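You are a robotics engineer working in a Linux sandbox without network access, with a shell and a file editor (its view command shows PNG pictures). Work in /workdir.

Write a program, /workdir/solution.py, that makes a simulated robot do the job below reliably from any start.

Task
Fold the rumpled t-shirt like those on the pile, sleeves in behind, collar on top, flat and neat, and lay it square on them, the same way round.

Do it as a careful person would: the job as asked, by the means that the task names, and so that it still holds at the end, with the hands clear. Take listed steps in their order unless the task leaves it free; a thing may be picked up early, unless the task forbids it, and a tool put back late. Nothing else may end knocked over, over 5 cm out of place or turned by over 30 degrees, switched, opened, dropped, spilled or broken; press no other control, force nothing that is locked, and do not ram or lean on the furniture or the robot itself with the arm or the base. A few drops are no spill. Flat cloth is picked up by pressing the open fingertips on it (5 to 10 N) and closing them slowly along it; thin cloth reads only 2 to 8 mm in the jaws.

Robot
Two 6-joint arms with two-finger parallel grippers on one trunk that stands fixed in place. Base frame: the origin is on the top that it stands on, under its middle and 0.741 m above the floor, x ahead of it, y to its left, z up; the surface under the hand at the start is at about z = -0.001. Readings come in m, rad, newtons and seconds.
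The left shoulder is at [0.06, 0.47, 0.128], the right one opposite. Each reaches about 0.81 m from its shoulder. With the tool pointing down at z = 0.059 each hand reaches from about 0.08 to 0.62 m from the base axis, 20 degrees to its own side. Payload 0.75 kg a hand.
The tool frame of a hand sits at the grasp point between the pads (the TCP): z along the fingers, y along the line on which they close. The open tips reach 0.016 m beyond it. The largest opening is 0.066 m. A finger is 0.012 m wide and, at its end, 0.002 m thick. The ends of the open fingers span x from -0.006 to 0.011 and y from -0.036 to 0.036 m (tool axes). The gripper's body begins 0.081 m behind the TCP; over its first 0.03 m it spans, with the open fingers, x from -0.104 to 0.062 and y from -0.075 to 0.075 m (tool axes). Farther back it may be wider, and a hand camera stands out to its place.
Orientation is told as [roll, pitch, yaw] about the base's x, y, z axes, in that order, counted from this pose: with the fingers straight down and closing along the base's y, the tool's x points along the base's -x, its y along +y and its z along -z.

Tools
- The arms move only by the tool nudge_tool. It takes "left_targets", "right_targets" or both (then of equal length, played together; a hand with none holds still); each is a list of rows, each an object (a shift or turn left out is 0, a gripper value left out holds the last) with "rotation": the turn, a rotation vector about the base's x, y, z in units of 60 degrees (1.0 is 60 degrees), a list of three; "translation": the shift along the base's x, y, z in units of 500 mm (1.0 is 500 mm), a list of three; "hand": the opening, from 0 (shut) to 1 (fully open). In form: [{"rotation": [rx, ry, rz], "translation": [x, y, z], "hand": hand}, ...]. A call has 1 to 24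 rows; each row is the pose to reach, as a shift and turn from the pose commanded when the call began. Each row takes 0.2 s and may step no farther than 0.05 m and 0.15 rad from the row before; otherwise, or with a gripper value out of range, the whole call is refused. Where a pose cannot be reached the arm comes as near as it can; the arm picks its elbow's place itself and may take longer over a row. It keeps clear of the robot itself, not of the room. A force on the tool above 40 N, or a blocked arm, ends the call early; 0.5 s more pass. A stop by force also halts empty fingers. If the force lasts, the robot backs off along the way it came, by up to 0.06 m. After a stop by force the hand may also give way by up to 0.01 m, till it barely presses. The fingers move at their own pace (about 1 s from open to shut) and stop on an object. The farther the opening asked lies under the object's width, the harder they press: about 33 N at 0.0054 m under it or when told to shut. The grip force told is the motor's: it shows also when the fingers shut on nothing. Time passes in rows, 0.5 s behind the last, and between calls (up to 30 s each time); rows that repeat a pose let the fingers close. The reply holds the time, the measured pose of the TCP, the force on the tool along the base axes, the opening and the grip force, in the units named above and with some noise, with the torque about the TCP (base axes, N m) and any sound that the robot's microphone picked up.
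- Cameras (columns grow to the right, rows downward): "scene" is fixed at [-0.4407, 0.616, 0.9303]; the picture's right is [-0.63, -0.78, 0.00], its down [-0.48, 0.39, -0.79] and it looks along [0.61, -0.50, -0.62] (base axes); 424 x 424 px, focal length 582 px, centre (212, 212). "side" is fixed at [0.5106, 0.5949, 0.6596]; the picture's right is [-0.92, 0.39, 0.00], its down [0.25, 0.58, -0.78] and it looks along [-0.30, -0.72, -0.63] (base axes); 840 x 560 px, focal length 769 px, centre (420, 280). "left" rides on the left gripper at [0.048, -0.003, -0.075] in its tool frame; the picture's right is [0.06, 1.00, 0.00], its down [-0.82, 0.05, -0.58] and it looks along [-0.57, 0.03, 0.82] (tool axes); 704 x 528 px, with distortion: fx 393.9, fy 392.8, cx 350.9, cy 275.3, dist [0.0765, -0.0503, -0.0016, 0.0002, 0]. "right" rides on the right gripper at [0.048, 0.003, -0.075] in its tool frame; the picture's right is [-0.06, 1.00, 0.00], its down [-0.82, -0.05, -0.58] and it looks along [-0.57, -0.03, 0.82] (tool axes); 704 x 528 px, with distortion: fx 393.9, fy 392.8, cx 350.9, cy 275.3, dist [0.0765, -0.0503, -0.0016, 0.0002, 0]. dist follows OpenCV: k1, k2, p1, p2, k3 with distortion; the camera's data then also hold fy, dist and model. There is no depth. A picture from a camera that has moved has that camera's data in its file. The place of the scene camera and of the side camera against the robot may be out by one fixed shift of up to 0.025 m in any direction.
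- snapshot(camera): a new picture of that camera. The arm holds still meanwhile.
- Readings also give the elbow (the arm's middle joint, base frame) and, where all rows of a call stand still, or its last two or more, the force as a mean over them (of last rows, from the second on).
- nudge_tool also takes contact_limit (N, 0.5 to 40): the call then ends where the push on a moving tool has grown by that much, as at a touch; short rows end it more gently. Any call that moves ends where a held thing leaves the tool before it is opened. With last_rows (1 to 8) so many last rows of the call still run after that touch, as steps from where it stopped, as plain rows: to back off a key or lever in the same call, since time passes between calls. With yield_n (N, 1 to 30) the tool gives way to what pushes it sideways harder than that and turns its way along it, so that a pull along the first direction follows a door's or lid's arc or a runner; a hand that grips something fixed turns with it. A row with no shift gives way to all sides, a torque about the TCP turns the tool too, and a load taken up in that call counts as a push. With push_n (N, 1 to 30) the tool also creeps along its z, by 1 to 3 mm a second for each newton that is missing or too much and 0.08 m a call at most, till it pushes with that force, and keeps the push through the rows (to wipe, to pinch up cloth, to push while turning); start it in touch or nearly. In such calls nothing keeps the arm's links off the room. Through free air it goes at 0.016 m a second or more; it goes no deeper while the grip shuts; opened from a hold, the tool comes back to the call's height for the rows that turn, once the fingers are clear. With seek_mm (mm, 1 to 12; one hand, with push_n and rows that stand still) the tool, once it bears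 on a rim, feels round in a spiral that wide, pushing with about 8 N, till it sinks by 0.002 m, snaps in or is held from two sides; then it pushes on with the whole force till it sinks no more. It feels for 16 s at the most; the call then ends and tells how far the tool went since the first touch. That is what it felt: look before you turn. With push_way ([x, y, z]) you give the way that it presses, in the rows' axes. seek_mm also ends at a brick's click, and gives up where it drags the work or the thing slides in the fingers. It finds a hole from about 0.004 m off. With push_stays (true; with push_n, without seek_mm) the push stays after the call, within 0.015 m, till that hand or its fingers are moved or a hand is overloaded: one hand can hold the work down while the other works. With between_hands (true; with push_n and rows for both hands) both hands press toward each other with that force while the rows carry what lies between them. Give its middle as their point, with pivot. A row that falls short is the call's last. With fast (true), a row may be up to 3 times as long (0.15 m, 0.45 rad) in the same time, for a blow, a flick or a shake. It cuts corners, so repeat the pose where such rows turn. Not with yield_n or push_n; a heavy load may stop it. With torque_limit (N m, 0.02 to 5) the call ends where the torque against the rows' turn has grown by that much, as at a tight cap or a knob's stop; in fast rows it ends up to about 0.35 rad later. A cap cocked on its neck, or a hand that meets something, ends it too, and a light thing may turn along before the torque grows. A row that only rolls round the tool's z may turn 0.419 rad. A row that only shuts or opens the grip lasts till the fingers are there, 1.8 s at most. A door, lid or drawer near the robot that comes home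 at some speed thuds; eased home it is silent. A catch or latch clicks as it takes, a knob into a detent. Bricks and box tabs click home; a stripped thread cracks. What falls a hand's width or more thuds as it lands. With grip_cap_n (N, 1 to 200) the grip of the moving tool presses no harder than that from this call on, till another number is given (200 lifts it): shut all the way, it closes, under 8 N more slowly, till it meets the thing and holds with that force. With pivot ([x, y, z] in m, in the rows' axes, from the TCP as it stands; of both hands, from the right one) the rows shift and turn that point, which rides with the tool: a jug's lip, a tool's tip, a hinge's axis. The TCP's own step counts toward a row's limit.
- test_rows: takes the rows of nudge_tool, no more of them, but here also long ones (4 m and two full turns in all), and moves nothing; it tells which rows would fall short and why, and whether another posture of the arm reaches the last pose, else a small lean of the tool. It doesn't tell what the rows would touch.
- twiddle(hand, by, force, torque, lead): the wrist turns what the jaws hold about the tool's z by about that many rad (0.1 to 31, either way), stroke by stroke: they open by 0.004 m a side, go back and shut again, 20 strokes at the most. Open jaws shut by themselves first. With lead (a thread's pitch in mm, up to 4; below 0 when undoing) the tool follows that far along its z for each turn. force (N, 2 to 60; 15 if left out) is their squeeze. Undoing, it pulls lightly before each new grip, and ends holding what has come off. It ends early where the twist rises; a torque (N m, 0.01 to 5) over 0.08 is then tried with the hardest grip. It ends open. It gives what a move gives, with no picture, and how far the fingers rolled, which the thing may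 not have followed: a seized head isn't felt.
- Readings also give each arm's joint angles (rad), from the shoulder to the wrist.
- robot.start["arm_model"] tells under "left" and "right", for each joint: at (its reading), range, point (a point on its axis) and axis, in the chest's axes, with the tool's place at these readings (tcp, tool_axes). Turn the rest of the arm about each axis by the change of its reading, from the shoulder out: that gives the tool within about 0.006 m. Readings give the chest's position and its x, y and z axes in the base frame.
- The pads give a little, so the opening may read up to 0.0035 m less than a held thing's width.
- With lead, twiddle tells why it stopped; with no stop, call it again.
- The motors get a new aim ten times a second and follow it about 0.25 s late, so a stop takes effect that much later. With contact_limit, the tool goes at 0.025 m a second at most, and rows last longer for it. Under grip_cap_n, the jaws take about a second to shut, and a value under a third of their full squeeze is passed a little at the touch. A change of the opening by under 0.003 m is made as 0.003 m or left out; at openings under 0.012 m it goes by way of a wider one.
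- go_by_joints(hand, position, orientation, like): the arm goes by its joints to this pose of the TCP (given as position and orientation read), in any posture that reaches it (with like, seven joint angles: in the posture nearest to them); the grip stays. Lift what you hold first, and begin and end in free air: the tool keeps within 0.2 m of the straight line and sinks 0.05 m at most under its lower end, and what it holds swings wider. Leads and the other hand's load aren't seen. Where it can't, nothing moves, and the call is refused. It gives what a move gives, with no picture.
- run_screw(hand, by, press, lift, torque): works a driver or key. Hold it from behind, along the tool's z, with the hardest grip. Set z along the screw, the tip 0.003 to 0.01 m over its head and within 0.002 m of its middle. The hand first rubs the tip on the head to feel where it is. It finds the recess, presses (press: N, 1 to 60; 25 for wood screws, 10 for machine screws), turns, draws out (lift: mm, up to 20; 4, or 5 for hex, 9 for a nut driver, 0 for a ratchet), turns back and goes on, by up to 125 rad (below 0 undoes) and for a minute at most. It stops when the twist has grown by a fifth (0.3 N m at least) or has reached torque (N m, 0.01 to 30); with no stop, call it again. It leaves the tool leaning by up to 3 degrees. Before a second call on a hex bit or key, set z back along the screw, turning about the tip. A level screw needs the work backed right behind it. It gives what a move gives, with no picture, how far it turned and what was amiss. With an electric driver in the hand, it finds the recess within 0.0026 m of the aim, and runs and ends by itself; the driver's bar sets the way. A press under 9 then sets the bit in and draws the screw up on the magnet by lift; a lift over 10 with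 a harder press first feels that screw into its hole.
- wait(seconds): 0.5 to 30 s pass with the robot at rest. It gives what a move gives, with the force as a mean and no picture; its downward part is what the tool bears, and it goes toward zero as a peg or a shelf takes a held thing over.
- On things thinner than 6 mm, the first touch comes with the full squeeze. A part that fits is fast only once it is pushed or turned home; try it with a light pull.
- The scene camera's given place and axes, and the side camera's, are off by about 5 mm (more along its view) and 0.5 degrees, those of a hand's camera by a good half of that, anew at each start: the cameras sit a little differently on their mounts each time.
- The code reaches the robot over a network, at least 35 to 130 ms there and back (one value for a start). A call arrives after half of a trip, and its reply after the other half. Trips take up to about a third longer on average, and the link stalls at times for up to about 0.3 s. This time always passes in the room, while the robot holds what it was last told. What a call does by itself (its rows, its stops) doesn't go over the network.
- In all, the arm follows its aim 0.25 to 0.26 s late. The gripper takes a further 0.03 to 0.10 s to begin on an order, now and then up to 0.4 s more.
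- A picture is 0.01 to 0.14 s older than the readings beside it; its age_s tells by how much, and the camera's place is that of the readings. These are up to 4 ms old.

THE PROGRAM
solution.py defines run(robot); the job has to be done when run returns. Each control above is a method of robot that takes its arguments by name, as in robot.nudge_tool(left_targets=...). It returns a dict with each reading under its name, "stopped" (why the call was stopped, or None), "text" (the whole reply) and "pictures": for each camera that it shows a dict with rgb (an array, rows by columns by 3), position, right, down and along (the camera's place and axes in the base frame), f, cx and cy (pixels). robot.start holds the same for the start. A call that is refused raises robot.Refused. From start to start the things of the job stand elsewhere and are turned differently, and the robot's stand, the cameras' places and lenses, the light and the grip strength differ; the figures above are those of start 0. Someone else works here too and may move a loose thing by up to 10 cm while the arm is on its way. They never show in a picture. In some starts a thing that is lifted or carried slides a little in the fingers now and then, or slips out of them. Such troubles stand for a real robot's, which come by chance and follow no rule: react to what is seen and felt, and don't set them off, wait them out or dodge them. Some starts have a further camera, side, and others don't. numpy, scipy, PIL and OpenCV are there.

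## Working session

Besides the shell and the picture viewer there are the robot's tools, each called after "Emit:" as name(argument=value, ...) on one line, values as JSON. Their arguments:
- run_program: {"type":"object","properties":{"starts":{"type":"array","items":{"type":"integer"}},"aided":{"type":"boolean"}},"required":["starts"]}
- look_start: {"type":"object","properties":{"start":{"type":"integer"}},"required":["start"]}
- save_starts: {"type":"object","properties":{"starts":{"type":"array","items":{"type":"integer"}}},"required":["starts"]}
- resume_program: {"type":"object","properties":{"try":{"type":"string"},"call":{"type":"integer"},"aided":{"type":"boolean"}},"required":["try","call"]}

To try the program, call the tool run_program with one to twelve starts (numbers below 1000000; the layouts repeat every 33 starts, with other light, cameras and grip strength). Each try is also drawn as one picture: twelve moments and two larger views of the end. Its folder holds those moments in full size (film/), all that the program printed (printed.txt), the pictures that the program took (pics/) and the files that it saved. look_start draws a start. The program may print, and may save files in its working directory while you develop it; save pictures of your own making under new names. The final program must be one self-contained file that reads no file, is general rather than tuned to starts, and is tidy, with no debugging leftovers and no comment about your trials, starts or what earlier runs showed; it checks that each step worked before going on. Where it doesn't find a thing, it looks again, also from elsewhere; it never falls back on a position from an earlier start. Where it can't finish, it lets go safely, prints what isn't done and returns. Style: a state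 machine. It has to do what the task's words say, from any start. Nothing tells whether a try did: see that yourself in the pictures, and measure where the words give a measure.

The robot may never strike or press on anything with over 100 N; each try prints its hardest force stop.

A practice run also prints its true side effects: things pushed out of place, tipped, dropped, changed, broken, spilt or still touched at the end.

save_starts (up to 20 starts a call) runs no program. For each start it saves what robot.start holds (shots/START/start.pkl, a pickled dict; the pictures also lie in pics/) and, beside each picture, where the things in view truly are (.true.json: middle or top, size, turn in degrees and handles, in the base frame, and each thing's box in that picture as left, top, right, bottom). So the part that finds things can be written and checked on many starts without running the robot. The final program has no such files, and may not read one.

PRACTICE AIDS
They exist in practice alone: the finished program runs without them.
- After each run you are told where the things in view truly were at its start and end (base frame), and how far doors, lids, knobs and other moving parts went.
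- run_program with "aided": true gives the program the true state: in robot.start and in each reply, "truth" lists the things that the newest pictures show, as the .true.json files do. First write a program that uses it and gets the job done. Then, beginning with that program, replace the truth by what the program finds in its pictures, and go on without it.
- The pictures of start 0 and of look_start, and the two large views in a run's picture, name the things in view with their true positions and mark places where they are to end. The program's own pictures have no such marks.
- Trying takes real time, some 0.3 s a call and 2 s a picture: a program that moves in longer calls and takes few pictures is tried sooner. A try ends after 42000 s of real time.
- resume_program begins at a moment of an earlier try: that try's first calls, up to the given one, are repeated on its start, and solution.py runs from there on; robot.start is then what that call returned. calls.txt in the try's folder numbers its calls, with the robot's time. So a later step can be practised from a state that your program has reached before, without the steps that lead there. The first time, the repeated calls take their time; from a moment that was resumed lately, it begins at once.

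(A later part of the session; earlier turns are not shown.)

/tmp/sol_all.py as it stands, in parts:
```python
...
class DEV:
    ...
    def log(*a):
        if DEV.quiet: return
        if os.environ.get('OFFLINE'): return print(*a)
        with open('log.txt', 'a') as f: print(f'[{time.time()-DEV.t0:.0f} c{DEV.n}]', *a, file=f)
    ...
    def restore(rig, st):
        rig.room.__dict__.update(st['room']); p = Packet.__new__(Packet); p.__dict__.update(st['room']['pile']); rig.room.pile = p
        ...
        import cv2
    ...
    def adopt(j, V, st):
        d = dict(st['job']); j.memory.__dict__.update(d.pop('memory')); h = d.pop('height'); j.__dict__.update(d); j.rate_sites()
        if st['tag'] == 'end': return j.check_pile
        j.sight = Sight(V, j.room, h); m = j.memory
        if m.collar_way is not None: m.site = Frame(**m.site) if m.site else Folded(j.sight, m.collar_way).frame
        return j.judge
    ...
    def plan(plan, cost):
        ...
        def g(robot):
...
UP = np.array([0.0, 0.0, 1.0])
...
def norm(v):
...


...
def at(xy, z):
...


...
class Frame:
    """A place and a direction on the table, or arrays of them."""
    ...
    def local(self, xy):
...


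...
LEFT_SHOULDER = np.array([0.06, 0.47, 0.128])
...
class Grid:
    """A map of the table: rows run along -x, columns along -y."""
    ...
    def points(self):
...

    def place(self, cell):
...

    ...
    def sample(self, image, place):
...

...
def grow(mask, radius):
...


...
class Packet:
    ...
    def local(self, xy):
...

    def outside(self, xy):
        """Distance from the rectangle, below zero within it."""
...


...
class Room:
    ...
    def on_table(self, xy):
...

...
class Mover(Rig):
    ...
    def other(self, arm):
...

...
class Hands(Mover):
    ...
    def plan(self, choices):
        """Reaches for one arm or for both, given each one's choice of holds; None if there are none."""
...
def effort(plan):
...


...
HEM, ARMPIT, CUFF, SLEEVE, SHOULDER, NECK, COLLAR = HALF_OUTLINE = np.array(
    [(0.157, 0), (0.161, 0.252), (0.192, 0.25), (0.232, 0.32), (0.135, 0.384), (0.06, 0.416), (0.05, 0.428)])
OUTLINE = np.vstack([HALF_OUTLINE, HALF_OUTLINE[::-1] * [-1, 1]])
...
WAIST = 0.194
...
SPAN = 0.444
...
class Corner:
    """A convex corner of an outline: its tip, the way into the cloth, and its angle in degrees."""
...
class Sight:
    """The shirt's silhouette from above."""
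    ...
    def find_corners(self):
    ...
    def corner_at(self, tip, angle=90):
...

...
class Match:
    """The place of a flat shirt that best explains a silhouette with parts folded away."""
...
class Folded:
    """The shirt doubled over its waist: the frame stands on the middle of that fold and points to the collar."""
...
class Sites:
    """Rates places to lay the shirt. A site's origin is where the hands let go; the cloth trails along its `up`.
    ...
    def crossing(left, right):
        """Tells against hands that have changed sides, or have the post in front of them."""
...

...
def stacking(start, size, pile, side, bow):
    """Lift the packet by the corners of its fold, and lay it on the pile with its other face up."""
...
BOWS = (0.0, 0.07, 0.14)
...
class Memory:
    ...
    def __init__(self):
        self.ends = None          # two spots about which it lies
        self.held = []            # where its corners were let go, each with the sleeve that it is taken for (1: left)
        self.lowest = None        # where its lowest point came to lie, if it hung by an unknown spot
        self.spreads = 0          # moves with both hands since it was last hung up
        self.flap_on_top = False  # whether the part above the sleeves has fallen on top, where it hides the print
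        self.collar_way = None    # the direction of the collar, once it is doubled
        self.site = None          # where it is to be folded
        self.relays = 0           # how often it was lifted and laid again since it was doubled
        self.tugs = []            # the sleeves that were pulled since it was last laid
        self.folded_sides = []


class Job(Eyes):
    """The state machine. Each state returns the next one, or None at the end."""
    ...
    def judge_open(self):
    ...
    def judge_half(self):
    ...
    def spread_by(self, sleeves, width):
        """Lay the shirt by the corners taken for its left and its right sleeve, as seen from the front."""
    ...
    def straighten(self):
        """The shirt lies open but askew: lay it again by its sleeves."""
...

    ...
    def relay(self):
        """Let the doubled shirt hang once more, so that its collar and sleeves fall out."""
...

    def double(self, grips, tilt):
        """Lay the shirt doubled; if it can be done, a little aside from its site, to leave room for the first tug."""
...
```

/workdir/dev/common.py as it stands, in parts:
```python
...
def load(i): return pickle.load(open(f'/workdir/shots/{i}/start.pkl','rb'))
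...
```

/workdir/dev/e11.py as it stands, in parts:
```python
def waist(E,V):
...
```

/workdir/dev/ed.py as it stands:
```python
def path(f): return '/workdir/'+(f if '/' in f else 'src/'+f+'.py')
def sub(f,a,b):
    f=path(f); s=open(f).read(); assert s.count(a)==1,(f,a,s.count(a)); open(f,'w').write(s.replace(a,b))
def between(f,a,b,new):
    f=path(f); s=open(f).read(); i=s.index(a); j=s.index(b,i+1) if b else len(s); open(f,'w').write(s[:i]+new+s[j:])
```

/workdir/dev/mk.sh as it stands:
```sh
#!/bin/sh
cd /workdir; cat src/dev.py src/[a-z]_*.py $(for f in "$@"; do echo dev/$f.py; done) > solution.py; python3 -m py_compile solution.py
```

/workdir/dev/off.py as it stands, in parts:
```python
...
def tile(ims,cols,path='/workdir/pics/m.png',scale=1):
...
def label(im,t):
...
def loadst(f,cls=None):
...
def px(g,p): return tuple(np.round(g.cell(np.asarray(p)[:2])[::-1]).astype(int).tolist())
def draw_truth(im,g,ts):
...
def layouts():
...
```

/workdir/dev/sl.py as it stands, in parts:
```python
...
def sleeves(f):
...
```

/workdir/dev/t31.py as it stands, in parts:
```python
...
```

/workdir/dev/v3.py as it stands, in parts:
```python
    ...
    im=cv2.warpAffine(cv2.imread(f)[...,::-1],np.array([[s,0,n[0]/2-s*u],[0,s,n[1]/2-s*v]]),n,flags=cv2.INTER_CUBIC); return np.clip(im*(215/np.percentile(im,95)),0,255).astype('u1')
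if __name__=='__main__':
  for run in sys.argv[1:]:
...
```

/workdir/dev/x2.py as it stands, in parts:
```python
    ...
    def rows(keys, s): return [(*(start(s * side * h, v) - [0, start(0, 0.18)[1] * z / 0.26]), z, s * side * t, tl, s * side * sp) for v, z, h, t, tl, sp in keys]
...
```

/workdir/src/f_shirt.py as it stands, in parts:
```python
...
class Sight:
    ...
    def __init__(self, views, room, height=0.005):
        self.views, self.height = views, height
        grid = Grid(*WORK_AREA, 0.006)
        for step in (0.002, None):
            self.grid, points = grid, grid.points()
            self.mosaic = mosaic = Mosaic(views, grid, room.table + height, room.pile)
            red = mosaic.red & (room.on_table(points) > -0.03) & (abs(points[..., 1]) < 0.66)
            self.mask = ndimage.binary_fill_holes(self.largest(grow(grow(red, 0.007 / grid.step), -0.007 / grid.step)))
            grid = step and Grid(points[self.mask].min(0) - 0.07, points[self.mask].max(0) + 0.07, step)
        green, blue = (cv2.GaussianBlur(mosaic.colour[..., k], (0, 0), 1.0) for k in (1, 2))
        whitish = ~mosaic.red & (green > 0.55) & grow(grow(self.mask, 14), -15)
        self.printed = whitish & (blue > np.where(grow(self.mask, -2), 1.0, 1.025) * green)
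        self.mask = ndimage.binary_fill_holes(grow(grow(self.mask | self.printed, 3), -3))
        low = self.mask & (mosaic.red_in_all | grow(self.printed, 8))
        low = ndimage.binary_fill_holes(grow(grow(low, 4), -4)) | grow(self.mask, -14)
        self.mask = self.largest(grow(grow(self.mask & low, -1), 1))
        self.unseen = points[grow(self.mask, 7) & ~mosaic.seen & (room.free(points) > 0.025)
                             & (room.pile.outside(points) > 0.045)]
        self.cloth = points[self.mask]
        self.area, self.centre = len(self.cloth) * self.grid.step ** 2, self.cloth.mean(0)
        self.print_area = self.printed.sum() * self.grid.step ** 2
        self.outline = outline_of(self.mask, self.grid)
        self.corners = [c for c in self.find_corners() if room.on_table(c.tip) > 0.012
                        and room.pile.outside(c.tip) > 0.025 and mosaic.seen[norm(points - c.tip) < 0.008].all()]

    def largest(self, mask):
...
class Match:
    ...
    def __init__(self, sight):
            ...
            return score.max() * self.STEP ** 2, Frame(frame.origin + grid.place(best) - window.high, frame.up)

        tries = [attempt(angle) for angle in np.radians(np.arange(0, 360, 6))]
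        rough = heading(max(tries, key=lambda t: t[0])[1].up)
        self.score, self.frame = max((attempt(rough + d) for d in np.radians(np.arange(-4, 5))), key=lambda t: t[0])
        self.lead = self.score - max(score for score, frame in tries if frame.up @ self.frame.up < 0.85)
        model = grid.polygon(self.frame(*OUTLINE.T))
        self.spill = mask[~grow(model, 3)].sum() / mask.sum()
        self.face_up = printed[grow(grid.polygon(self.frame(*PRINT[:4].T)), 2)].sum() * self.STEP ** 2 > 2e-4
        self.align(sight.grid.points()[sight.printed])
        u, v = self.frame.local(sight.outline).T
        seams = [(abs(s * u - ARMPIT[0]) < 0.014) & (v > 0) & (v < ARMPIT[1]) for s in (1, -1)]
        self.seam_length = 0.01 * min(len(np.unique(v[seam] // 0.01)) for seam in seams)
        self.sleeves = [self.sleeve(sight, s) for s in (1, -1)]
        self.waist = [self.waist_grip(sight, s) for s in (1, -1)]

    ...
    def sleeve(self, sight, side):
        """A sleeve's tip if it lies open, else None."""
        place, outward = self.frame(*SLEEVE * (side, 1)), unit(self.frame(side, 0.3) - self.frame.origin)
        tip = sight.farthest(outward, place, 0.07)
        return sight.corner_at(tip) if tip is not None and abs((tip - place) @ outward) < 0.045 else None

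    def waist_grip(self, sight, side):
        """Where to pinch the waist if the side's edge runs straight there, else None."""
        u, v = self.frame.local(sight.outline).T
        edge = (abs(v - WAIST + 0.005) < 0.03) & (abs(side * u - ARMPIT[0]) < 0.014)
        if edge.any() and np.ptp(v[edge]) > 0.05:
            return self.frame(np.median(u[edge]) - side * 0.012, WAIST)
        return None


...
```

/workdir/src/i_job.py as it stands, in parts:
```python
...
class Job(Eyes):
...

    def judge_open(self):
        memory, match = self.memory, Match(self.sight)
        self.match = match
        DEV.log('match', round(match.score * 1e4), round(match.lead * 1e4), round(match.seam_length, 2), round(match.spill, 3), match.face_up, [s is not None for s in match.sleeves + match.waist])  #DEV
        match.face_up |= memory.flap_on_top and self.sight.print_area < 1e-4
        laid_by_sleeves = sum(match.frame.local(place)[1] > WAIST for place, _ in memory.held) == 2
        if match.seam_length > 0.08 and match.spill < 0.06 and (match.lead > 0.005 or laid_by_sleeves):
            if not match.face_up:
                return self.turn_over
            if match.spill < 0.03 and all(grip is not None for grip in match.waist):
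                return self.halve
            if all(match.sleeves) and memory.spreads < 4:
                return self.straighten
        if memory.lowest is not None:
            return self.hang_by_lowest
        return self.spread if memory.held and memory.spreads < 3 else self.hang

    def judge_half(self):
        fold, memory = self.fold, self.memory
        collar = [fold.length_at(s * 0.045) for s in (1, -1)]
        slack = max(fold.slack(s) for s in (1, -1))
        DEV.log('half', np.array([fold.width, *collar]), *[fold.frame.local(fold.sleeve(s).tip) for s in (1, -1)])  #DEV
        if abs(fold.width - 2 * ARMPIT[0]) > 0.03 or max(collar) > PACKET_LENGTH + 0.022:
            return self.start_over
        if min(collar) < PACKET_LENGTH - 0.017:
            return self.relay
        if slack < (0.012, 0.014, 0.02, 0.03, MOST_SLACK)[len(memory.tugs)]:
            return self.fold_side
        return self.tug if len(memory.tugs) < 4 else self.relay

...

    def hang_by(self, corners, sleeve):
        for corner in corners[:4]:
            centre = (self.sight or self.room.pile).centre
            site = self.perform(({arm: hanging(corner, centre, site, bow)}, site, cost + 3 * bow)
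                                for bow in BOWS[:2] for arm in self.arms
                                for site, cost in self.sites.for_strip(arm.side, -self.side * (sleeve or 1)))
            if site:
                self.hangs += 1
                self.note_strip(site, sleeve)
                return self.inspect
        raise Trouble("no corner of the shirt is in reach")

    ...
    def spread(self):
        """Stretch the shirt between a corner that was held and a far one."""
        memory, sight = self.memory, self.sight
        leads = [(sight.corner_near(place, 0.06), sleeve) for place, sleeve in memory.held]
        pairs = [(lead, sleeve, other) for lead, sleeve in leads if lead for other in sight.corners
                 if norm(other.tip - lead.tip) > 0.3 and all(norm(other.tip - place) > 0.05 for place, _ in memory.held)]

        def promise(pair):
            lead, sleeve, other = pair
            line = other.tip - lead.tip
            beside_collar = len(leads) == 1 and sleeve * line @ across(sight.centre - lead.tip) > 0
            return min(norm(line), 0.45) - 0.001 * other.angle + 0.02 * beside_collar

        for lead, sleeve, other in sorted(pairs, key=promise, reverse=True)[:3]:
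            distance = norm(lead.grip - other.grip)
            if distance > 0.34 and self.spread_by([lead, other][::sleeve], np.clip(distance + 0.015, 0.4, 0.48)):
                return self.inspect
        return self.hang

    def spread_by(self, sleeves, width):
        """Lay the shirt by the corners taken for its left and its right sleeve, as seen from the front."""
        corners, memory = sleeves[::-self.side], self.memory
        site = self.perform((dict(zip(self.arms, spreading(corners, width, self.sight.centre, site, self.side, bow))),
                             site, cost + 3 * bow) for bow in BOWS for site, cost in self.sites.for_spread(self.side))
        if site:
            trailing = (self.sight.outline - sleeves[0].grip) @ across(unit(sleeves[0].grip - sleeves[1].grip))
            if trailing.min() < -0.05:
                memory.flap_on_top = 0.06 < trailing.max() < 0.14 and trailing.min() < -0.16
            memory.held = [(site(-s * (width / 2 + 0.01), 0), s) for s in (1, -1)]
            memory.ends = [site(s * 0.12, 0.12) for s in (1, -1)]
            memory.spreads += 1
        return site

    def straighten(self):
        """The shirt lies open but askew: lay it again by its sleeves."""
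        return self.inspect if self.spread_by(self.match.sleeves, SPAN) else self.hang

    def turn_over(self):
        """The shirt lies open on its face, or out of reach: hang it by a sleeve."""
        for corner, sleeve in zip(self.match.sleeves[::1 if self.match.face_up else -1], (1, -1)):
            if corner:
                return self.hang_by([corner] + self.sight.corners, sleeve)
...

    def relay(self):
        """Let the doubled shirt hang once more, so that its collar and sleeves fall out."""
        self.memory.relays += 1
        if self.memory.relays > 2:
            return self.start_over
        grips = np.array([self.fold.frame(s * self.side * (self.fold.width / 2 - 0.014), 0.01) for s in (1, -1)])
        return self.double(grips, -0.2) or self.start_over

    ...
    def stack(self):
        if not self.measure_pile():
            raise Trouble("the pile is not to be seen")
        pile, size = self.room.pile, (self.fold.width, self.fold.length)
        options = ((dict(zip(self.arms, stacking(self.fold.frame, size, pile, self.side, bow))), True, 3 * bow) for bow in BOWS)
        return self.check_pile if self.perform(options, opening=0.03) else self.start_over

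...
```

View /workdir/pics/m.png

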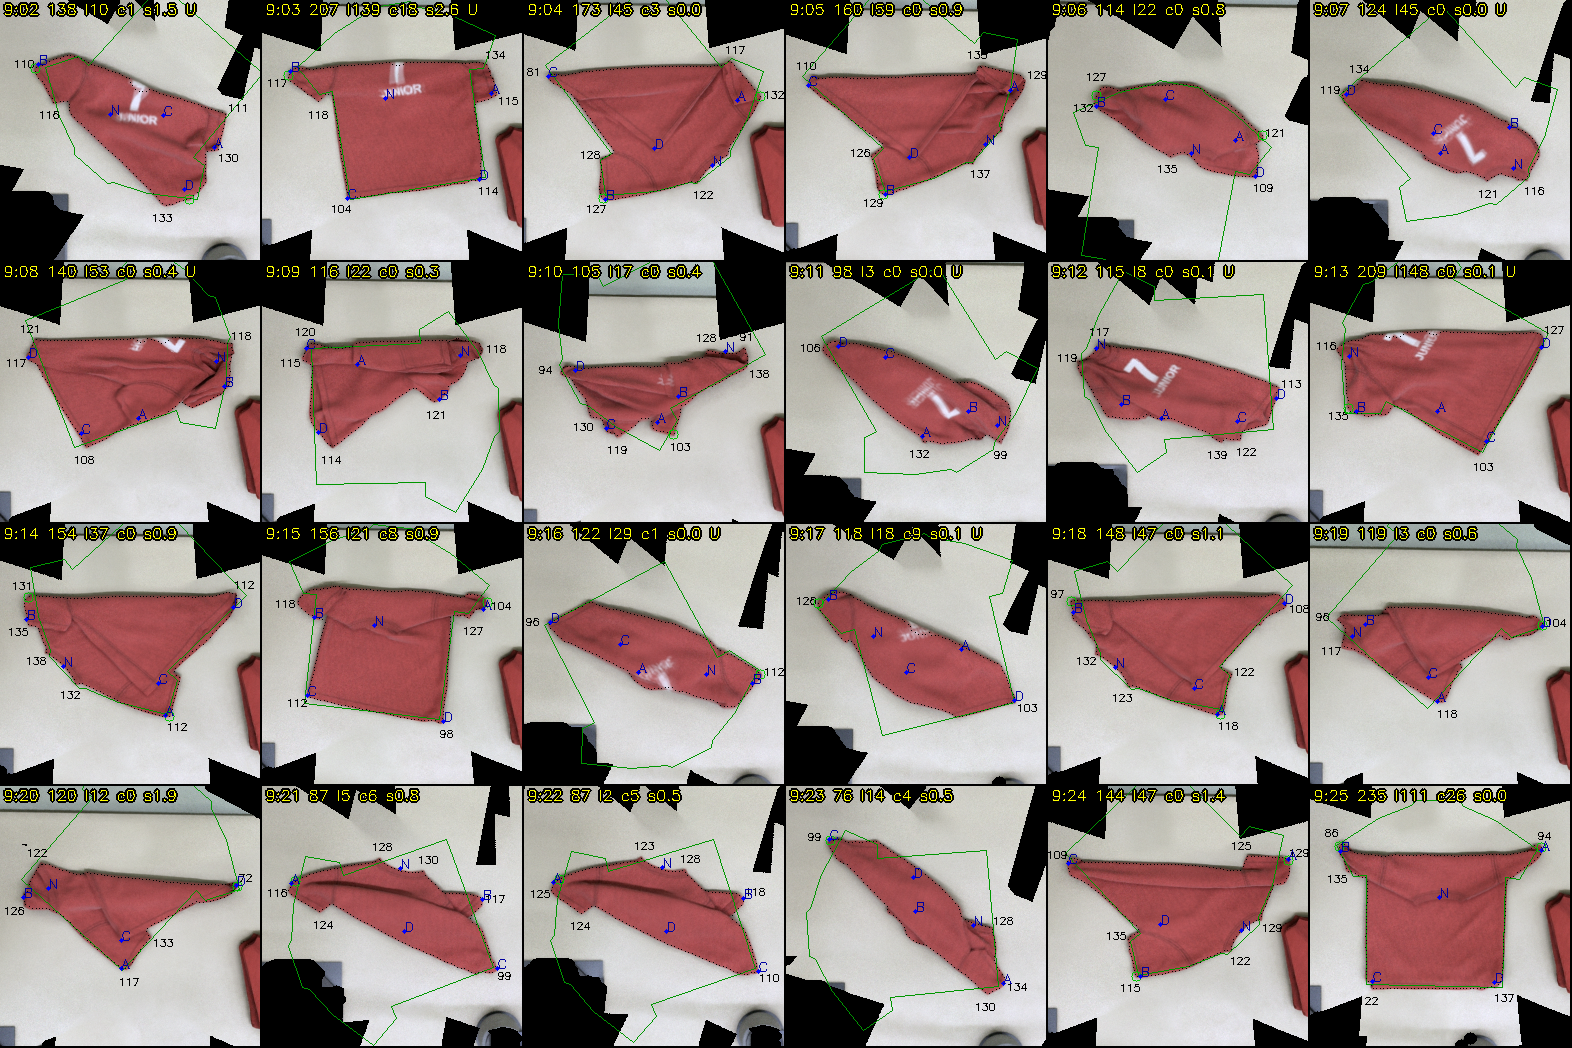

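```bash
cd /workdir/dev && mkdir -p cache && cat > c1.py <<'E'
from off import *
DEV.quiet=True
part=int(sys.argv[1]); out={}
fs=[f for f in sorted(glob.glob('/workdir/runs/*_start*/st*.pkl')) if int(f.split('runs/')[1][:3])>=40]
for f in fs[part::2]:
    key=f.split('runs/')[1].replace('_start','_').replace('/st',':')[:-4]; p=f'cache/{key}.pkl'
    if os.path.exists(p): continue
    try:
        st=pickle.load(open(f,'rb'))
        if st['tag']!='inspect' or not st['truth'] or st['job']['memory'].get('collar_way') is not None or st['job']['moves']<1 or not st['job']['hangs']: continue
        E,V,st=loadst(f); S=Sight(V,E.room); col=np.clip(S.mosaic.colour*220,0,255).astype('u1')
        d={k:v for k,v in S.__dict__.items() if k not in('views','mosaic','grid','corners')}
        pickle.dump(dict(S=d,grid=S.grid.__dict__,corners=[c.__dict__ for c in S.corners],truth=st['truth'],job=st['job'],col=col,side=1 if E.room.pile.up[0]<0 else -1),open(p,'wb'))
    except Exception as e: print(key,repr(e)[:60])
E
(python c1.py 0 & python c1.py 1; wait) 2>&1 | tail -5; ls cache | wc -l
```

```text
040_2:03 Trouble('the shirt is not to be seen')
321
```

```bash
cd /workdir/dev && cat > c2.py <<'E'
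from off import *
DEV.quiet=True
def cached(key):
    d=pickle.load(open(f'cache/{key}.pkl','rb')); S=Sight.__new__(Sight); S.__dict__.update(d['S']); S.grid=Grid.__new__(Grid); S.grid.__dict__.update(d['grid']); S.corners=[Corner(**c) for c in d['corners']]
    return S,d
KEYS=[os.path.basename(p)[:-4] for p in sorted(glob.glob('cache/*.pkl'))]
def draw(key,M=None,marks=(),text='',n=260):
    S,d=cached(key); c=(S.cloth.max(0)+S.cloth.min(0))/2; g=Grid(c-0.3,c+0.3,0.6/n)
    im=np.dstack([S.grid.sample(d['col'][...,k].astype('f4'),g.points()) for k in range(3)]).astype('u1').copy()
    if M: cv2.polylines(im,[np.array([px(g,p) for p in M.frame(*OUTLINE.T)])],True,(0,150,0))
    for k in S.corners:
        if k.angle<145: cv2.putText(im,'%d'%k.angle,tuple(np.add(px(g,k.tip-0.03*k.inward),(-10,4)).tolist()),0,0.35,(0,0,0))
    for p in marks: cv2.circle(im,px(g,p),6,(0,200,0),2)
    draw_truth(im,g,d['truth']); return label(im,key+' '+text)
if __name__=='__main__':
    R={}
    for key in KEYS[int(sys.argv[1])::2]:
        S,d=cached(key); M=Match(S); R[key]=dict(M.__dict__,frame=M.frame.__dict__,sleeves=[s and s.__dict__ for s in M.sleeves])
    pickle.dump(R,open(f'/tmp/match{sys.argv[1]}.pkl','wb'))
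def matches():
    R={**pickle.load(open('/tmp/match0.pkl','rb')),**pickle.load(open('/tmp/match1.pkl','rb'))}; out={}
    for k in KEYS:
        M=Match.__new__(Match); M.__dict__.update(R[k]); M.frame=Frame(**M.frame); M.sleeves=[s and Corner(**s) for s in M.sleeves]; out[k]=M
    return out
E
(python c2.py 0 & python c2.py 1; wait); cat > c3.py <<'E'
from c2 import *
import collections
MM=matches(); rows=[]
for k,M in MM.items():
    S,d=cached(k); T=np.array(d['truth']['own_corners'])[:,:2]
    sl=[norm(T[2:]-s.tip).min()<0.045 for s in M.sleeves if s]
    hm=[norm(T[:2]-M.frame(s*HEM[0],0)).min()<0.04 for s in (1,-1)]
    isT=M.seam_length>0.08 and M.spill<0.06 and M.lead>0.005
    rows.append((k,M.score*1e4,M.lead*1e4,len(sl),sum(sl),sum(hm),isT))
for lo,hi in ((0,120),(120,140),(140,160),(160,400)):
  for a,b in ((0,20),(20,30),(30,45),(45,400)):
    c=collections.Counter((r[3],int(r[4])) for r in rows if lo<=r[1]<hi and a<=r[2]<b and not r[6]); print(lo,a,dict(sorted(c.items())))
print('T',collections.Counter((r[3],int(r[4])) for r in rows if r[6]))
print([r[0] for r in rows if r[1]>135 and r[2]>28 and r[3]>r[4]])
E
python c3.py
```

```text
0 0 {(0, 0): 34, (1, 0): 19, (1, 1): 27, (2, 0): 1, (2, 1): 8, (2, 2): 6}
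0 20 {(0, 0): 2, (1, 0): 3, (1, 1): 2, (2, 1): 2, (2, 2): 2}
0 30 {(1, 1): 3}
0 45 {}
120 0 {(0, 0): 2, (1, 0): 4, (1, 1): 8, (2, 1): 1, (2, 2): 1}
120 20 {(0, 0): 1, (1, 1): 5, (2, 2): 4}
120 30 {(1, 1): 5, (2, 0): 1, (2, 2): 5}
120 45 {(0, 0): 1, (1, 1): 1, (2, 2): 1}
140 0 {(1, 1): 1, (2, 1): 2, (2, 2): 2}
140 20 {(1, 1): 4, (2, 2): 4}
140 30 {(1, 1): 1, (2, 1): 3, (2, 2): 20}
140 45 {(0, 0): 1, (2, 2): 8}
160 0 {}
160 20 {(2, 2): 3}
160 30 {(1, 1): 1, (2, 2): 6}
160 45 {(1, 1): 3, (2, 1): 1, (2, 2): 34}
T Counter({(2, 2): 70, (1, 1): 4, (2, 1): 3})
['040_1:02', '058_10:10', '058_12:03', '058_8:03', '071_10:06', '073_9:04', '073_9:14']
```

```bash
cd /workdir/dev && cat >> c3.py <<'E'
ks=[r[0] for r in rows if r[1]>120 and r[2]>20 and (r[3]>r[4] or r[3]<2 and r[1]>138)]
print(len(ks))
tile([draw(k,MM[k],[s.tip for s in MM[k].sleeves if s],'%d l%d %s'%(MM[k].score*1e4,MM[k].lead*1e4,'U'*int(MM[k].face_up)),n=250) for k in ks[:24]],6)
E
python c3.py | tail -1
```

```text
24
```

View /workdir/pics/m.png

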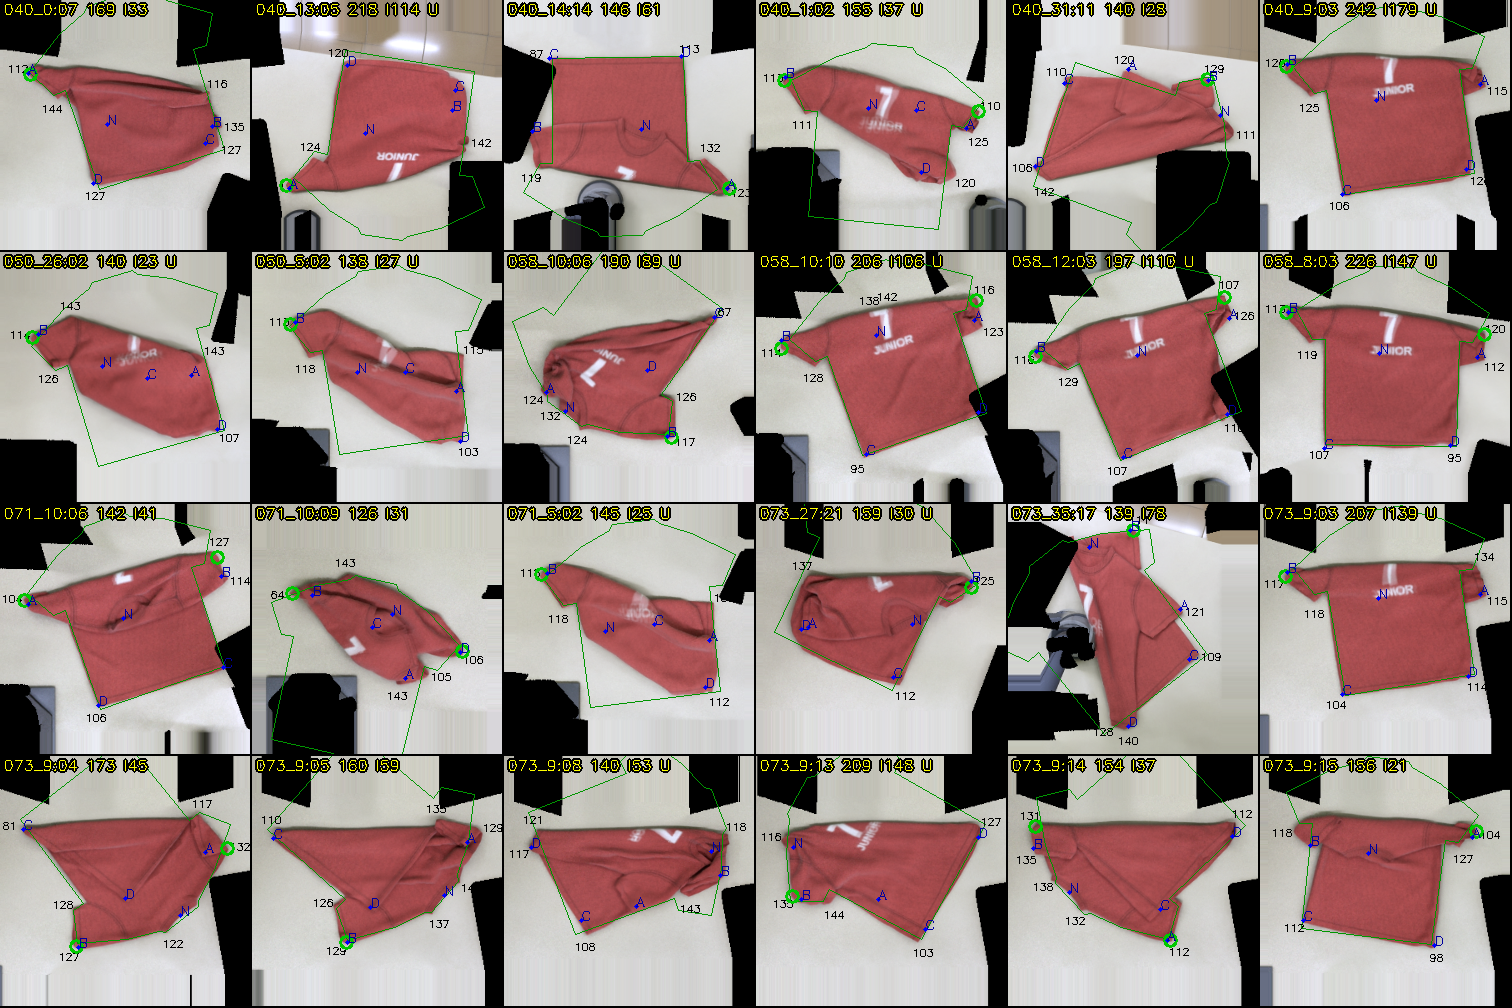

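```bash
cd /workdir/dev && cat > c4.py <<'E'
from c2 import *
import collections
MM=matches(); C=collections.Counter()
def kind(k):
    if k not in MM: return None
    M=MM[k]
    if M.seam_length>0.08 and M.spill<0.06 and M.lead>0.004: return 'T' if all(g is not None for g in M.waist) and M.spill<0.03 else 'Tbad'
    return 'fit%d'%sum(s is not None for s in M.sleeves) if M.score>0.012 and M.lead>0.002 and M.spill<0.06 else 'unk'
for k in MM:
    m=cached(k)[1]['job']; nx=kind(k[:-2]+'%02d'%(int(k[-2:])+1))
    if nx and int(k[:3])>=50 and m['memory']['held']: C[('first' if m['hangs']==1 else 'later',m['memory']['spreads'],kind(k),nx)]+=1
for k in sorted(C): print(*k,C[k],end=' | ')
E
python c4.py; cat > t43.py <<'E'
from off import *
DEV.quiet=True
# stack feasibility on all logged packets
P='/workdir/dev/packets.pkl'; PK=pickle.load(open(P,'rb')) if os.path.exists(P) else {}
if sys.argv[1]=='scan':
  for f in sorted(glob.glob('/workdir/runs/*_start*/st*.pkl')):
    if f in PK or f.split('runs/')[1][:3] not in sys.argv[2:]: continue
    st=pickle.load(open(f,'rb'))
    if st['tag']=='inspect' and len(st['job']['memory']['folded_sides'])==2:
        E,V,st=loadst(f); F=Folded(Sight(V,E.room,0.013),st['job']['memory']['collar_way']); PK[f]=(dict(st,views=None),F.frame.__dict__,(F.width,F.length))
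  pickle.dump(PK,open(P,'wb'))
else:
  for f in list(PK)[int(sys.argv[1])::2]:
    st,fr,size=PK[f]
    class R: start=st['reply']
    J=Job(R); DEV.restore(J,st); J.side=1 if J.room.pile.up[0]<0 else -1; out=[]; t=time.time()
    for J.misses in (0,1):
        for bow in BOWS:
            e=effort(J.plan(dict(zip(J.arms,stacking(Frame(**fr),(min(size[0],0.163),0.229),J.room.pile,J.side,bow)))))
            if e<9: break
        out.append('%.1f'%e)
    print(f.split('runs/')[1][:-4].replace('_start','_').replace('/st',':'),*out,end=' | ')
E
python t43.py scan 058 071 072 073; (python t43.py 0 & python t43.py 1; wait)
```

```text
first 0 Tbad fit2 1 | first 0 fit1 fit2 7 | first 0 fit2 T 23 | first 0 fit2 Tbad 1 | first 0 fit2 fit2 1 | first 0 fit2 unk 1 | first 0 unk T 5 | first 0 unk Tbad 2 | first 0 unk fit1 1 | first 0 unk fit2 3 | first 0 unk unk 2 | first 1 Tbad T 2 | first 1 Tbad fit2 1 | first 1 fit1 fit2 1 | first 1 fit2 T 9 | first 1 fit2 Tbad 1 | first 1 unk unk 2 | first 2 T T 1 | first 2 Tbad T 1 | first 2 fit2 fit1 1 | first 2 fit2 unk 1 | first 3 fit1 unk 1 | later 0 fit0 fit0 1 | later 0 fit2 T 1 | later 0 fit2 Tbad 1 | later 0 fit2 unk 1 | later 0 unk Tbad 1 | later 0 unk fit1 3 | later 0 unk fit2 12 | later 0 unk unk 8 | later 1 Tbad T 1 | later 1 Tbad unk 1 | later 1 fit0 unk 1 | later 1 fit1 fit2 3 | later 1 fit2 T 4 | later 1 fit2 fit1 1 | later 1 fit2 fit2 7 | later 1 fit2 unk 4 | later 1 unk T 1 | later 1 unk fit2 1 | later 1 unk unk 4 | later 2 T unk 1 | later 2 fit1 unk 2 | later 2 fit2 Tbad 1 | later 2 fit2 fit1 1 | later 2 fit2 unk 1 | later 2 unk T 1 | later 2 unk fit1 1 | later 2 unk fit2 2 | later 2 unk unk 3 | later 3 T fit2 1 | later 3 Tbad Tbad 1 | later 3 fit1 fit1 1 | later 3 fit2 unk 2 | later 3 unk fit0 1 | later 3 unk unk 5 | later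 4 Tbad fit2 1 | 058_10:15 1.3 1.7 | 058_15:07 0.4 0.9 | 058_25:15 1.7 2.0 | 058_31:07 1.2 1.6 | 058_8:08 1.9 2.3 | 071_1:10 5.6 6.7 | 071_20:08 1.7 2.1 | 071_29:08 1.2 1.6 | 071_4:08 3.9 4.5 | 071_7:08 0.8 1.2 | 073_14:07 1.1 1.6 | 073_22:10 2.4 2.9 | 073_27:17 2.7 3.2 | 073_35:11 4.8 5.4 | 073_43:11 1.3 1.8 | 073_46:08 2.2 2.6 | 073_9:30 1.2 1.6 | 058_12:10 0.9 1.3 | 058_19:08 5.6 5.9 | 058_26:07 9.3 11.9 | 058_6:09 1.6 2.0 | 071_0:11 2.0 2.4 | 071_13:08 2.0 2.3 | 071_26:10 8.7 11.2 | 071_3:10 2.7 3.4 | 071_5:09 1.5 1.9 | 073_11:07 0.5 1.0 | 073_16:08 0.9 1.3 | 073_24:07 2.3 2.7 | 073_35:10 4.0 4.7 | 073_40:12 0.8 1.2 | 073_43:26 1.3 1.7 | 073_62:08 1.2 1.6 | 
```

```bash
cd /workdir/dev && python t31.py ../runs/071_start26/st10.pkl ../runs/058_start19/st08.pkl ../runs/071_start1/st10.pkl ../runs/073_start35/st10.pkl ../runs/071_start4/st08.pkl 2>&1 | cut -c1-200; python - <<'E'
from off import *
for s,(r,T) in sorted(layouts().items()):
    if not r.pile: continue
    P=r.pile; F=Frame(P.centre,P.up); side=1 if P.up[0]<0 else -1
    d=[[norm(at(F(-side*h*0.062,v),0.27)-LEFT_SHOULDER*(1,h,1)) for v in (0.15,0.10)] for h in (1,-1)]
    print(s,np.round(np.max(d,0),2),end=' ')
E
python hm.py +4 ../runs/071_start26/st11.pkl ../runs/071_start1/st11.pkl ../runs/071_start4/st09.pkl ../runs/058_start19/st09.pkl
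```

```text
071_start26/st10.pkl pile [ 0.254 -0.312] -28
  l cost 7.3 slant 0.8 splay -1.25 top [69. 37.] splay [ 0  0  0 -4 -4 -1  3  0  0] tilt [  0   0   0  -9  -9 -12 -11  -7  -2]
  r cost 1.0 slant -0.8 splay 0.55 top [-38. 124.] splay [ 2  0  0  0  0  0  0 -1 -5] tilt [0 0 0 0 0 0 0 1 2]
058_start19/st08.pkl pile [0.045 0.229] -151
  l cost 2.8 slant -0.8 splay 0.90 top [-61. 146.] splay [ 4  0  0  0  0  0  0 -3 -9] tilt [0 0 0 0 0 0 1 5 5]
  r cost 2.3 slant 0.8 splay -0.90 top [ 61. 146.] splay [ 0  0  0  2  2  2  0  0 -1] tilt [  0   0   0 -10 -10  -7  -2   1   1]
071_start1/st10.pkl pile [ 0.297 -0.236] -18
  l cost 4.9 slant 0.8 splay -0.90 top [ 73. 139.] splay [ 0  0  0 -1 -1 -1 -2 -1  0] tilt [  0   0   0 -16 -16 -12  -7  -2   0]
  r cost 0.4 slant -0.8 splay 0.55 top [-73. 146.] splay [ 2  0  1  0  0  0  0  0 -1] tilt [0 0 2 0 0 0 0 1 2]
073_start35/st10.pkl pile [0.164 0.142] 153
  l cost 2.2 slant -0.8 splay 1.25 top [-69. 146.] splay [ 2 -1 -4 -1 -1 -1  0  0  0] tilt [ 0  3 10  2  2  0  0  0  0]
  r cost 1.8 slant 0.4 splay -0.55 top [ 69. 146.] splay [-2  0  0  2  2  2  1  0  0] tilt [ 0  0  0 -7 -7 -5 -1  0  0]
071_start4/st08.pkl pile [0.077 0.208] -165
  l cost 1.7 slant -0.4 splay 0.90 top [-58. 144.] splay [ 2  1  1  0  0  0 -2 -4 -5] tilt [ 0  1  1  0  0 -1 -1 -1 -2]
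  r cost 2.0 slant 0.8 splay -0.55 top [ 58. 144.] splay [-2  0  0  1  1  0  0 -1 -1] tilt [  0   0   0 -12 -11  -7  -2   1   2]
0 [0.75 0.71] 1 [0.81 0.78] 2 [0.64 0.62] 3 [0.78 0.76] 4 [0.61 0.61] 5 [0.66 0.65] 6 [0.66 0.65] 7 [0.66 0.64] 8 [0.73 0.7 ] 9 [0.74 0.73] 10 [0.59 0.59] 11 [0.67 0.67] 12 [0.58 0.58] 13 [0.57 0.58] 14 [0.73 0.72] 15 [0.62 0.61] 16 [0.65 0.65] 17 [0.62 0.63] 18 [0.64 0.64] 19 [0.6  0.62] 20 [0.74 0.71] 21 [0.76 0.75] 22 [0.76 0.74] 23 [0.72 0.69] 24 [0.68 0.68] 25 [0.64 0.62] 26 [0.88 0.84] 27 [0.77 0.74] 28 [0.79 0.76] 29 [0.7  0.67] 30 [0.7  0.68] 31 [0.5  0.51] 32 [0.66 0.67] 
```

View /workdir/pics/m.png

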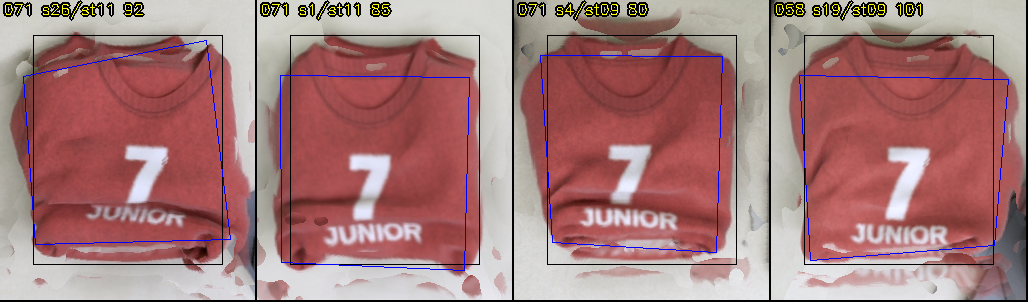

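```bash
cd /workdir/dev && PYTHONPATH=. python - <<'E'
from ed import *
between('i_job','    def judge_open(self):','    def judge_half(self):','''    def judge_open(self):
        memory, match = self.memory, Match(self.sight)
        self.match = match
        DEV.log('match', round(match.score * 1e4), round(match.lead * 1e4), round(match.seam_length, 2), round(match.spill, 3), match.face_up, [s is not None for s in match.sleeves + match.waist])  #DEV
        laid_by_sleeves = sum(match.frame.local(place)[1] > WAIST for place, _ in memory.held) == 2
        if match.seam_length > 0.08 and match.spill < 0.06 and (match.lead > 0.005 or laid_by_sleeves):
            match.face_up |= memory.flap_on_top and self.sight.print_area < 1e-4
            if match.face_up and match.spill < 0.03 and all(grip is not None for grip in match.waist):
                return self.halve
        elif match.sure and len(memory.held) != 1:
            # Where the print may be covered, the sleeves are taken for the same ones as before.
            match.face_up |= all(sleeve * match.frame.local(place)[0] > 0 for place, sleeve in memory.held)
        elif memory.lowest is not None:
            return self.hang_by_lowest
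        else:
            return self.spread if memory.held and memory.spreads < 3 else self.hang
        return self.straighten if match.face_up and all(match.sleeves) and memory.spreads < 4 else self.hang_by_sleeve

''')
between('i_job','    def straighten(self):','    def relay(self):','''    def straighten(self):
        """Both sleeves show, but the shirt does not lie straight: lay it again by them."""
        return self.inspect if self.spread_by(self.match.sleeves, SPAN) else self.hang_by_sleeve

    def halve(self):
        return self.double(np.array(self.match.waist[::-self.side]), 0.0) or self.hang_by_sleeve

''')
sub('i_job','''    def hang_by(self, corners, sleeve):''','''    def hang_by_sleeve(self):
        """The shirt is made out, but it lies on its face, or out of reach, or only one sleeve shows."""
        for corner, sleeve in zip(self.match.sleeves[::1 if self.match.face_up else -1], (1, -1)):
            if corner and self.misses < 3:
                return self.hang_by([corner] + self.sight.corners, sleeve)
        return self.hang

    def hang_by(self, corners, sleeve):''')
sub('i_job','''            distance = norm(lead.grip - other.grip)
            if distance > 0.34 and self.spread_by([lead, other][::sleeve], np.clip(distance + 0.015, 0.4, 0.48)):''','''            if norm(lead.grip - other.grip) > 0.34 and self.spread_by([lead, other][::sleeve], 0.4):''')
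sub('i_job','def spread_by(self, sleeves, width):','def spread_by(self, sleeves, least_width):')
sub('i_job','''        corners, memory = sleeves[::-self.side], self.memory
''','''        corners, memory = sleeves[::-self.side], self.memory
        width = np.clip(norm(sleeves[0].grip - sleeves[1].grip) + 0.015, least_width, 0.48)
''')
sub('i_job','''        pile, size = self.room.pile, (self.fold.width, self.fold.length)
        options = ((dict(zip(self.arms, stacking(self.fold.frame, size, pile, self.side, bow))), True, 3 * bow) for bow in BOWS)
''','''        pile, fold = self.room.pile, self.fold
        # Where the hands would be in each other's way, they take the packet nearer to its corners.
        options = ((dict(zip(self.arms, stacking(fold.frame, (fold.width + wider, fold.length), pile, self.side, bow))),
                    True, 3 * bow + 1000 * wider) for wider in (0, 0.012, 0.02) for bow in BOWS)
''')
sub('f_shirt','''        self.corners = [c for c in self.find_corners() if room.on_table(c.tip) > 0.012
                        and room.pile.outside(c.tip) > 0.025 and mosaic.seen[norm(points - c.tip) < 0.008].all()]
''','''        self.pinchable = (room.on_table(points) > 0.012) & (room.pile.outside(points) > 0.025) & grow(mosaic.seen, -4)
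        self.corners = [corner for corner in self.find_corners() if self.can_pinch(corner.tip)]

    def can_pinch(self, place):
        return self.grid.sample(self.pinchable.astype(np.float32), place[None])[0] > 0.5
''')
sub('f_shirt','''        return sight.corner_at(tip) if tip is not None and abs((tip - place) @ outward) < 0.045 else None
''','''        if tip is None or abs((tip - place) @ outward) > 0.045 or not sight.can_pinch(tip):
            return None
        return sight.corner_at(tip)
''')
sub('f_shirt','''        self.face_up = printed''','''        self.sure = self.score > 0.013 and self.lead > 0.002 and self.spill < 0.06
        self.face_up = printed''')
E
./mk.sh; cat dry.py; python dry.py ../runs/073_start9/st0[2-5].pkl ../runs/073_start9/st08.pkl ../runs/073_start9/st1[3458].pkl ../runs/073_start9/st2[45].pkl 2>&1 | cut -c1-150
```

```text
from off import *
# dry.py files: what would the job do from these marks
for f in sys.argv[1:]:
    J,V,st=loadst(f,Job); print('==',f)
    if 'job' not in st:
        T=st['truth']; m={}
        if st['tag']=='strip': m=dict(held=[np.array(T['own_corners'][3][:2])])
        if st['tag'] in('waist','pull','side1','side2'): m=dict(collar_way=np.array([-1.,0]),folded_sides={'side1':[1],'side2':[1,-1]}.get(st['tag'],[]))
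        st['job']=dict(memory=m,height=0.005+0.004*len(m.get('folded_sides',[])))
    s=DEV.adopt(J,V,st); J.look_at_pile=lambda:V
    import off; off.find_pile=lambda V,t,p=None:p
    try:
        while s: print(s.__name__,end=' '); s=s()
    except StopAsyncIteration: pass
    except Trouble as t: print('TROUBLE',t)
== ../runs/073_start9/st02.pkl
judge judge_open match 138 11 0.01 0.015 True [True, True, False, False]
spread plan 0.43 [('right', 0.25, array([0.345, 0.006]), array([ 0.495, -0.136]), 40), ('left', 0.17, array([0.453, 0.429]), array([0.495, 0.316]), 40
== ../runs/073_start9/st03.pkl
judge judge_open match 208 139 0.18 0.026 True [True, False, True, False]
hang_by_sleeve plan 1.08 [('left', 0.9, array([0.497, 0.311]), array([0.465, 0.435]), 49)]
== ../runs/073_start9/st04.pkl
judge judge_open match 173 46 0.03 0.0 False [True, True, False, True]
hang_by_sleeve plan 1.1 [('left', 0.91, array([0.221, 0.177]), array([0.345, 0.48 ]), 49)]
== ../runs/073_start9/st05.pkl
judge judge_open match 161 59 0.0 0.009 False [False, True, False, True]
hang_by_sleeve plan 1.15 [('left', 0.96, array([0.244, 0.16 ]), array([0.465, 0.435]), 52)]
== ../runs/073_start9/st08.pkl
judge judge_open match 141 53 0.0 0.004 True [False, False, False, True]
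hang_by_sleeve hang plan 3.69 [('right', 2.77, array([ 0.502, -0.14 ]), array([0.42, 0.09]), 65)]
== ../runs/073_start9/st13.pkl
judge judge_open match 210 149 0.0 0.001 True [True, False, True, False]
hang_by_sleeve plan 1.12 [('left', 0.94, array([0.362, 0.295]), array([0.465, 0.435]), 50)]
== ../runs/073_start9/st14.pkl
judge judge_open match 154 38 0.0 0.009 False [True, True, True, False]
hang_by_sleeve plan 1.15 [('left', 0.96, array([0.508, 0.321]), array([0.465, 0.435]), 50)]
== ../runs/073_start9/st15.pkl
judge judge_open match 157 21 0.08 0.009 False [False, True, False, True]
hang_by_sleeve plan 2.88 [('right', 2.14, array([ 0.49 , -0.117]), array([ 0.54 , -0.195]), 51)]
== ../runs/073_start9/st18.pkl
judge judge_open match 149 48 0.0 0.011 False [True, True, True, False]
hang_by_sleeve plan 1.14 [('left', 0.96, array([0.495, 0.329]), array([0.465, 0.435]), 50)]
== ../runs/073_start9/st24.pkl
judge judge_open match 145 48 0.0 0.014 False [True, True, False, True]
hang_by_sleeve plan 1.13 [('left', 0.94, array([0.249, 0.172]), array([0.465, 0.435]), 49)]
== ../runs/073_start9/st25.pkl
judge judge_open match 236 111 0.26 0.0 False [True, True, True, True]
halve plan 0.74 [('right', 0.23, array([ 0.358, -0.05 ]), array([ 0.361, -0.034]), 34), ('left', 0.17, array([0.363, 0.245]), array([0.437, 0.251]), 3
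```

```bash
cd /workdir/dev && PYTHONPATH=. python - <<'E'
from ed import *
sub('i_job','return self.straighten if match.face_up and all(match.sleeves) and','return self.straighten if all(match.sleeves) and')
sub('i_job','self.spread_by(self.match.sleeves, SPAN)','self.spread_by(self.match.named_sleeves(), SPAN)')
sub('i_job','zip(self.match.sleeves[::1 if self.match.face_up else -1], (1, -1))','zip(self.match.named_sleeves(), (1, -1))')
sub('i_job','''        width = np.clip(norm(sleeves[0].grip''','''        if Sites.crossing(corners[0].grip, corners[1].grip) > 6:
            return None
        width = np.clip(norm(sleeves[0].grip''')
sub('f_shirt','''    def waist_grip(self''','''    def named_sleeves(self):
        """The left and the right sleeve, as seen from the shirt's front."""
        return self.sleeves[::1 if self.face_up else -1]

    def waist_grip(self''')
E
./mk.sh; python dry.py ../runs/073_start9/st04.pkl ../runs/073_start9/st1[48].pkl ../runs/073_start9/st24.pkl 2>&1 | cut -c1-60; cat > c5.py <<'E'
from c2 import *
# crossing cost of all logged two-hand plans
out=[]
for f in sorted(glob.glob('/workdir/runs/0[5-9]*/plan*.pkl')):
    p=pickle.load(open(f,'rb'))
    if len(p)==2:
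        g={n:t[0,:2] for n,_,t,_ in p}; c=Sites.crossing(g['left'],g['right'])
        if c>0.5: out.append((f[14:-4],round(float(c),1)))
print(out)
E
python c5.py
```

```text
== ../runs/073_start9/st04.pkl
judge judge_open match 173 46 0.03 0.0 False [True, True, Fa
straighten plan 0.34 [('right', 0.21, array([ 0.446, -0.167]
== ../runs/073_start9/st14.pkl
judge judge_open match 154 38 0.0 0.009 False [True, True, T
straighten plan 0.4 [('right', 0.17, array([0.251, 0.008]), 
== ../runs/073_start9/st18.pkl
judge judge_open match 149 48 0.0 0.011 False [True, True, T
straighten plan 0.38 [('right', 0.16, array([ 0.251, -0.003]
== ../runs/073_start9/st24.pkl
judge judge_open match 145 48 0.0 0.014 False [True, True, F
straighten plan 0.38 [('right', 0.26, array([ 0.501, -0.163]
[]
```

```bash
cd /workdir/dev && sed -i 's/corners\[1\].grip) > 6:/corners[1].grip) > 3:/' ../src/i_job.py && cat > c6.py <<'E'
from c2 import *
MM=matches(); R=[]
for k,M in MM.items():
    if not (M.seam_length>0.08 and M.spill<0.06 and M.lead>0.004): continue
    S,d=cached(k); T=np.array(d['truth']['own_corners'])[:,:2]; up=M.frame.local(T[0])[0]>M.frame.local(T[1])[0]
    shade=np.log(d['col'][...,0].astype('f4')+3); u,v=np.meshgrid(np.arange(-0.13,0.13,0.004),np.arange(0.15,0.29,0.002))
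    a=ndimage.gaussian_filter(S.grid.sample(shade,M.frame(u,v)),0.7); dip=(ndimage.grey_closing(a,(7,1))-a).max(0)
    R.append((bool(up),S.print_area>1e-4,bool(M.face_up),bool(d['job']['memory'].get('flap_on_top')),round(float(np.median(dip[abs(u[0])>0.06]))*100),k))
import itertools
for g,it in itertools.groupby(sorted(R),key=lambda r:r[:4]): it=list(it); print('up,print,face,flap',g,[r[4] for r in it],[r[5] for r in it[:2]+it[-2:]])
E
python c6.py
```

```text
up,print,face,flap (False, np.False_, False, False) [3, 10, 11, 12] ['040_9:08', '040_0:11', '073_27:29', '040_14:08']
up,print,face,flap (False, np.False_, False, True) [10, 10, 17] ['050_5:14', '073_27:23', '073_27:23', '073_27:24']
up,print,face,flap (False, np.True_, False, False) [7, 15, 43] ['071_10:08', '071_10:06', '071_10:06', '040_14:14']
up,print,face,flap (True, np.False_, False, False) [10, 10, 12] ['040_14:11', '040_9:05', '040_9:05', '040_0:04']
up,print,face,flap (True, np.False_, False, True) [6, 9, 10, 10, 10, 10, 11, 11, 11, 11, 11, 12, 12, 12] ['073_9:25', '073_27:05', '071_0:04', '071_5:04']
up,print,face,flap (True, np.True_, True, False) [2, 2, 2, 2, 2, 2, 2, 2, 2, 2, 2, 2, 2, 2, 2, 2, 2, 2, 2, 2, 2, 2, 2, 2, 2, 3, 3, 3, 3, 3, 3, 3, 3, 3, 3, 4, 4, 4, 4, 5, 5, 6, 6, 6, 6, 9, 9, 10, 11, 11, 16, 20, 24] ['040_0:13', '040_13:03', '073_35:03', '071_0:02']
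up,print,face,flap (True, np.True_, True, True) [16] ['073_43:22', '073_43:22']
```

```bash
cd /workdir/dev && cat >> c6.py <<'E'
ims=[]
for r in sorted(R):
    if r[1] and r[0]: continue
    k=r[5]; S,d=cached(k); M=MM[k]; u,v=np.meshgrid(np.arange(0.125,-0.125,-0.001),np.arange(0.34,0.17,-0.001))
    im=np.dstack([S.grid.sample(d['col'][...,c].astype('f4'),M.frame(u,v)) for c in range(3)]); g=im[...,0]/np.median(im[...,0])
    ims.append(label(np.dstack([np.clip((g-0.6)*450,0,255).astype('u1')]*3),k+(' UP' if r[0] else ' down')))
tile(ims,6)
E
python c6.py >/dev/null && echo ok
```

```text
ok
```

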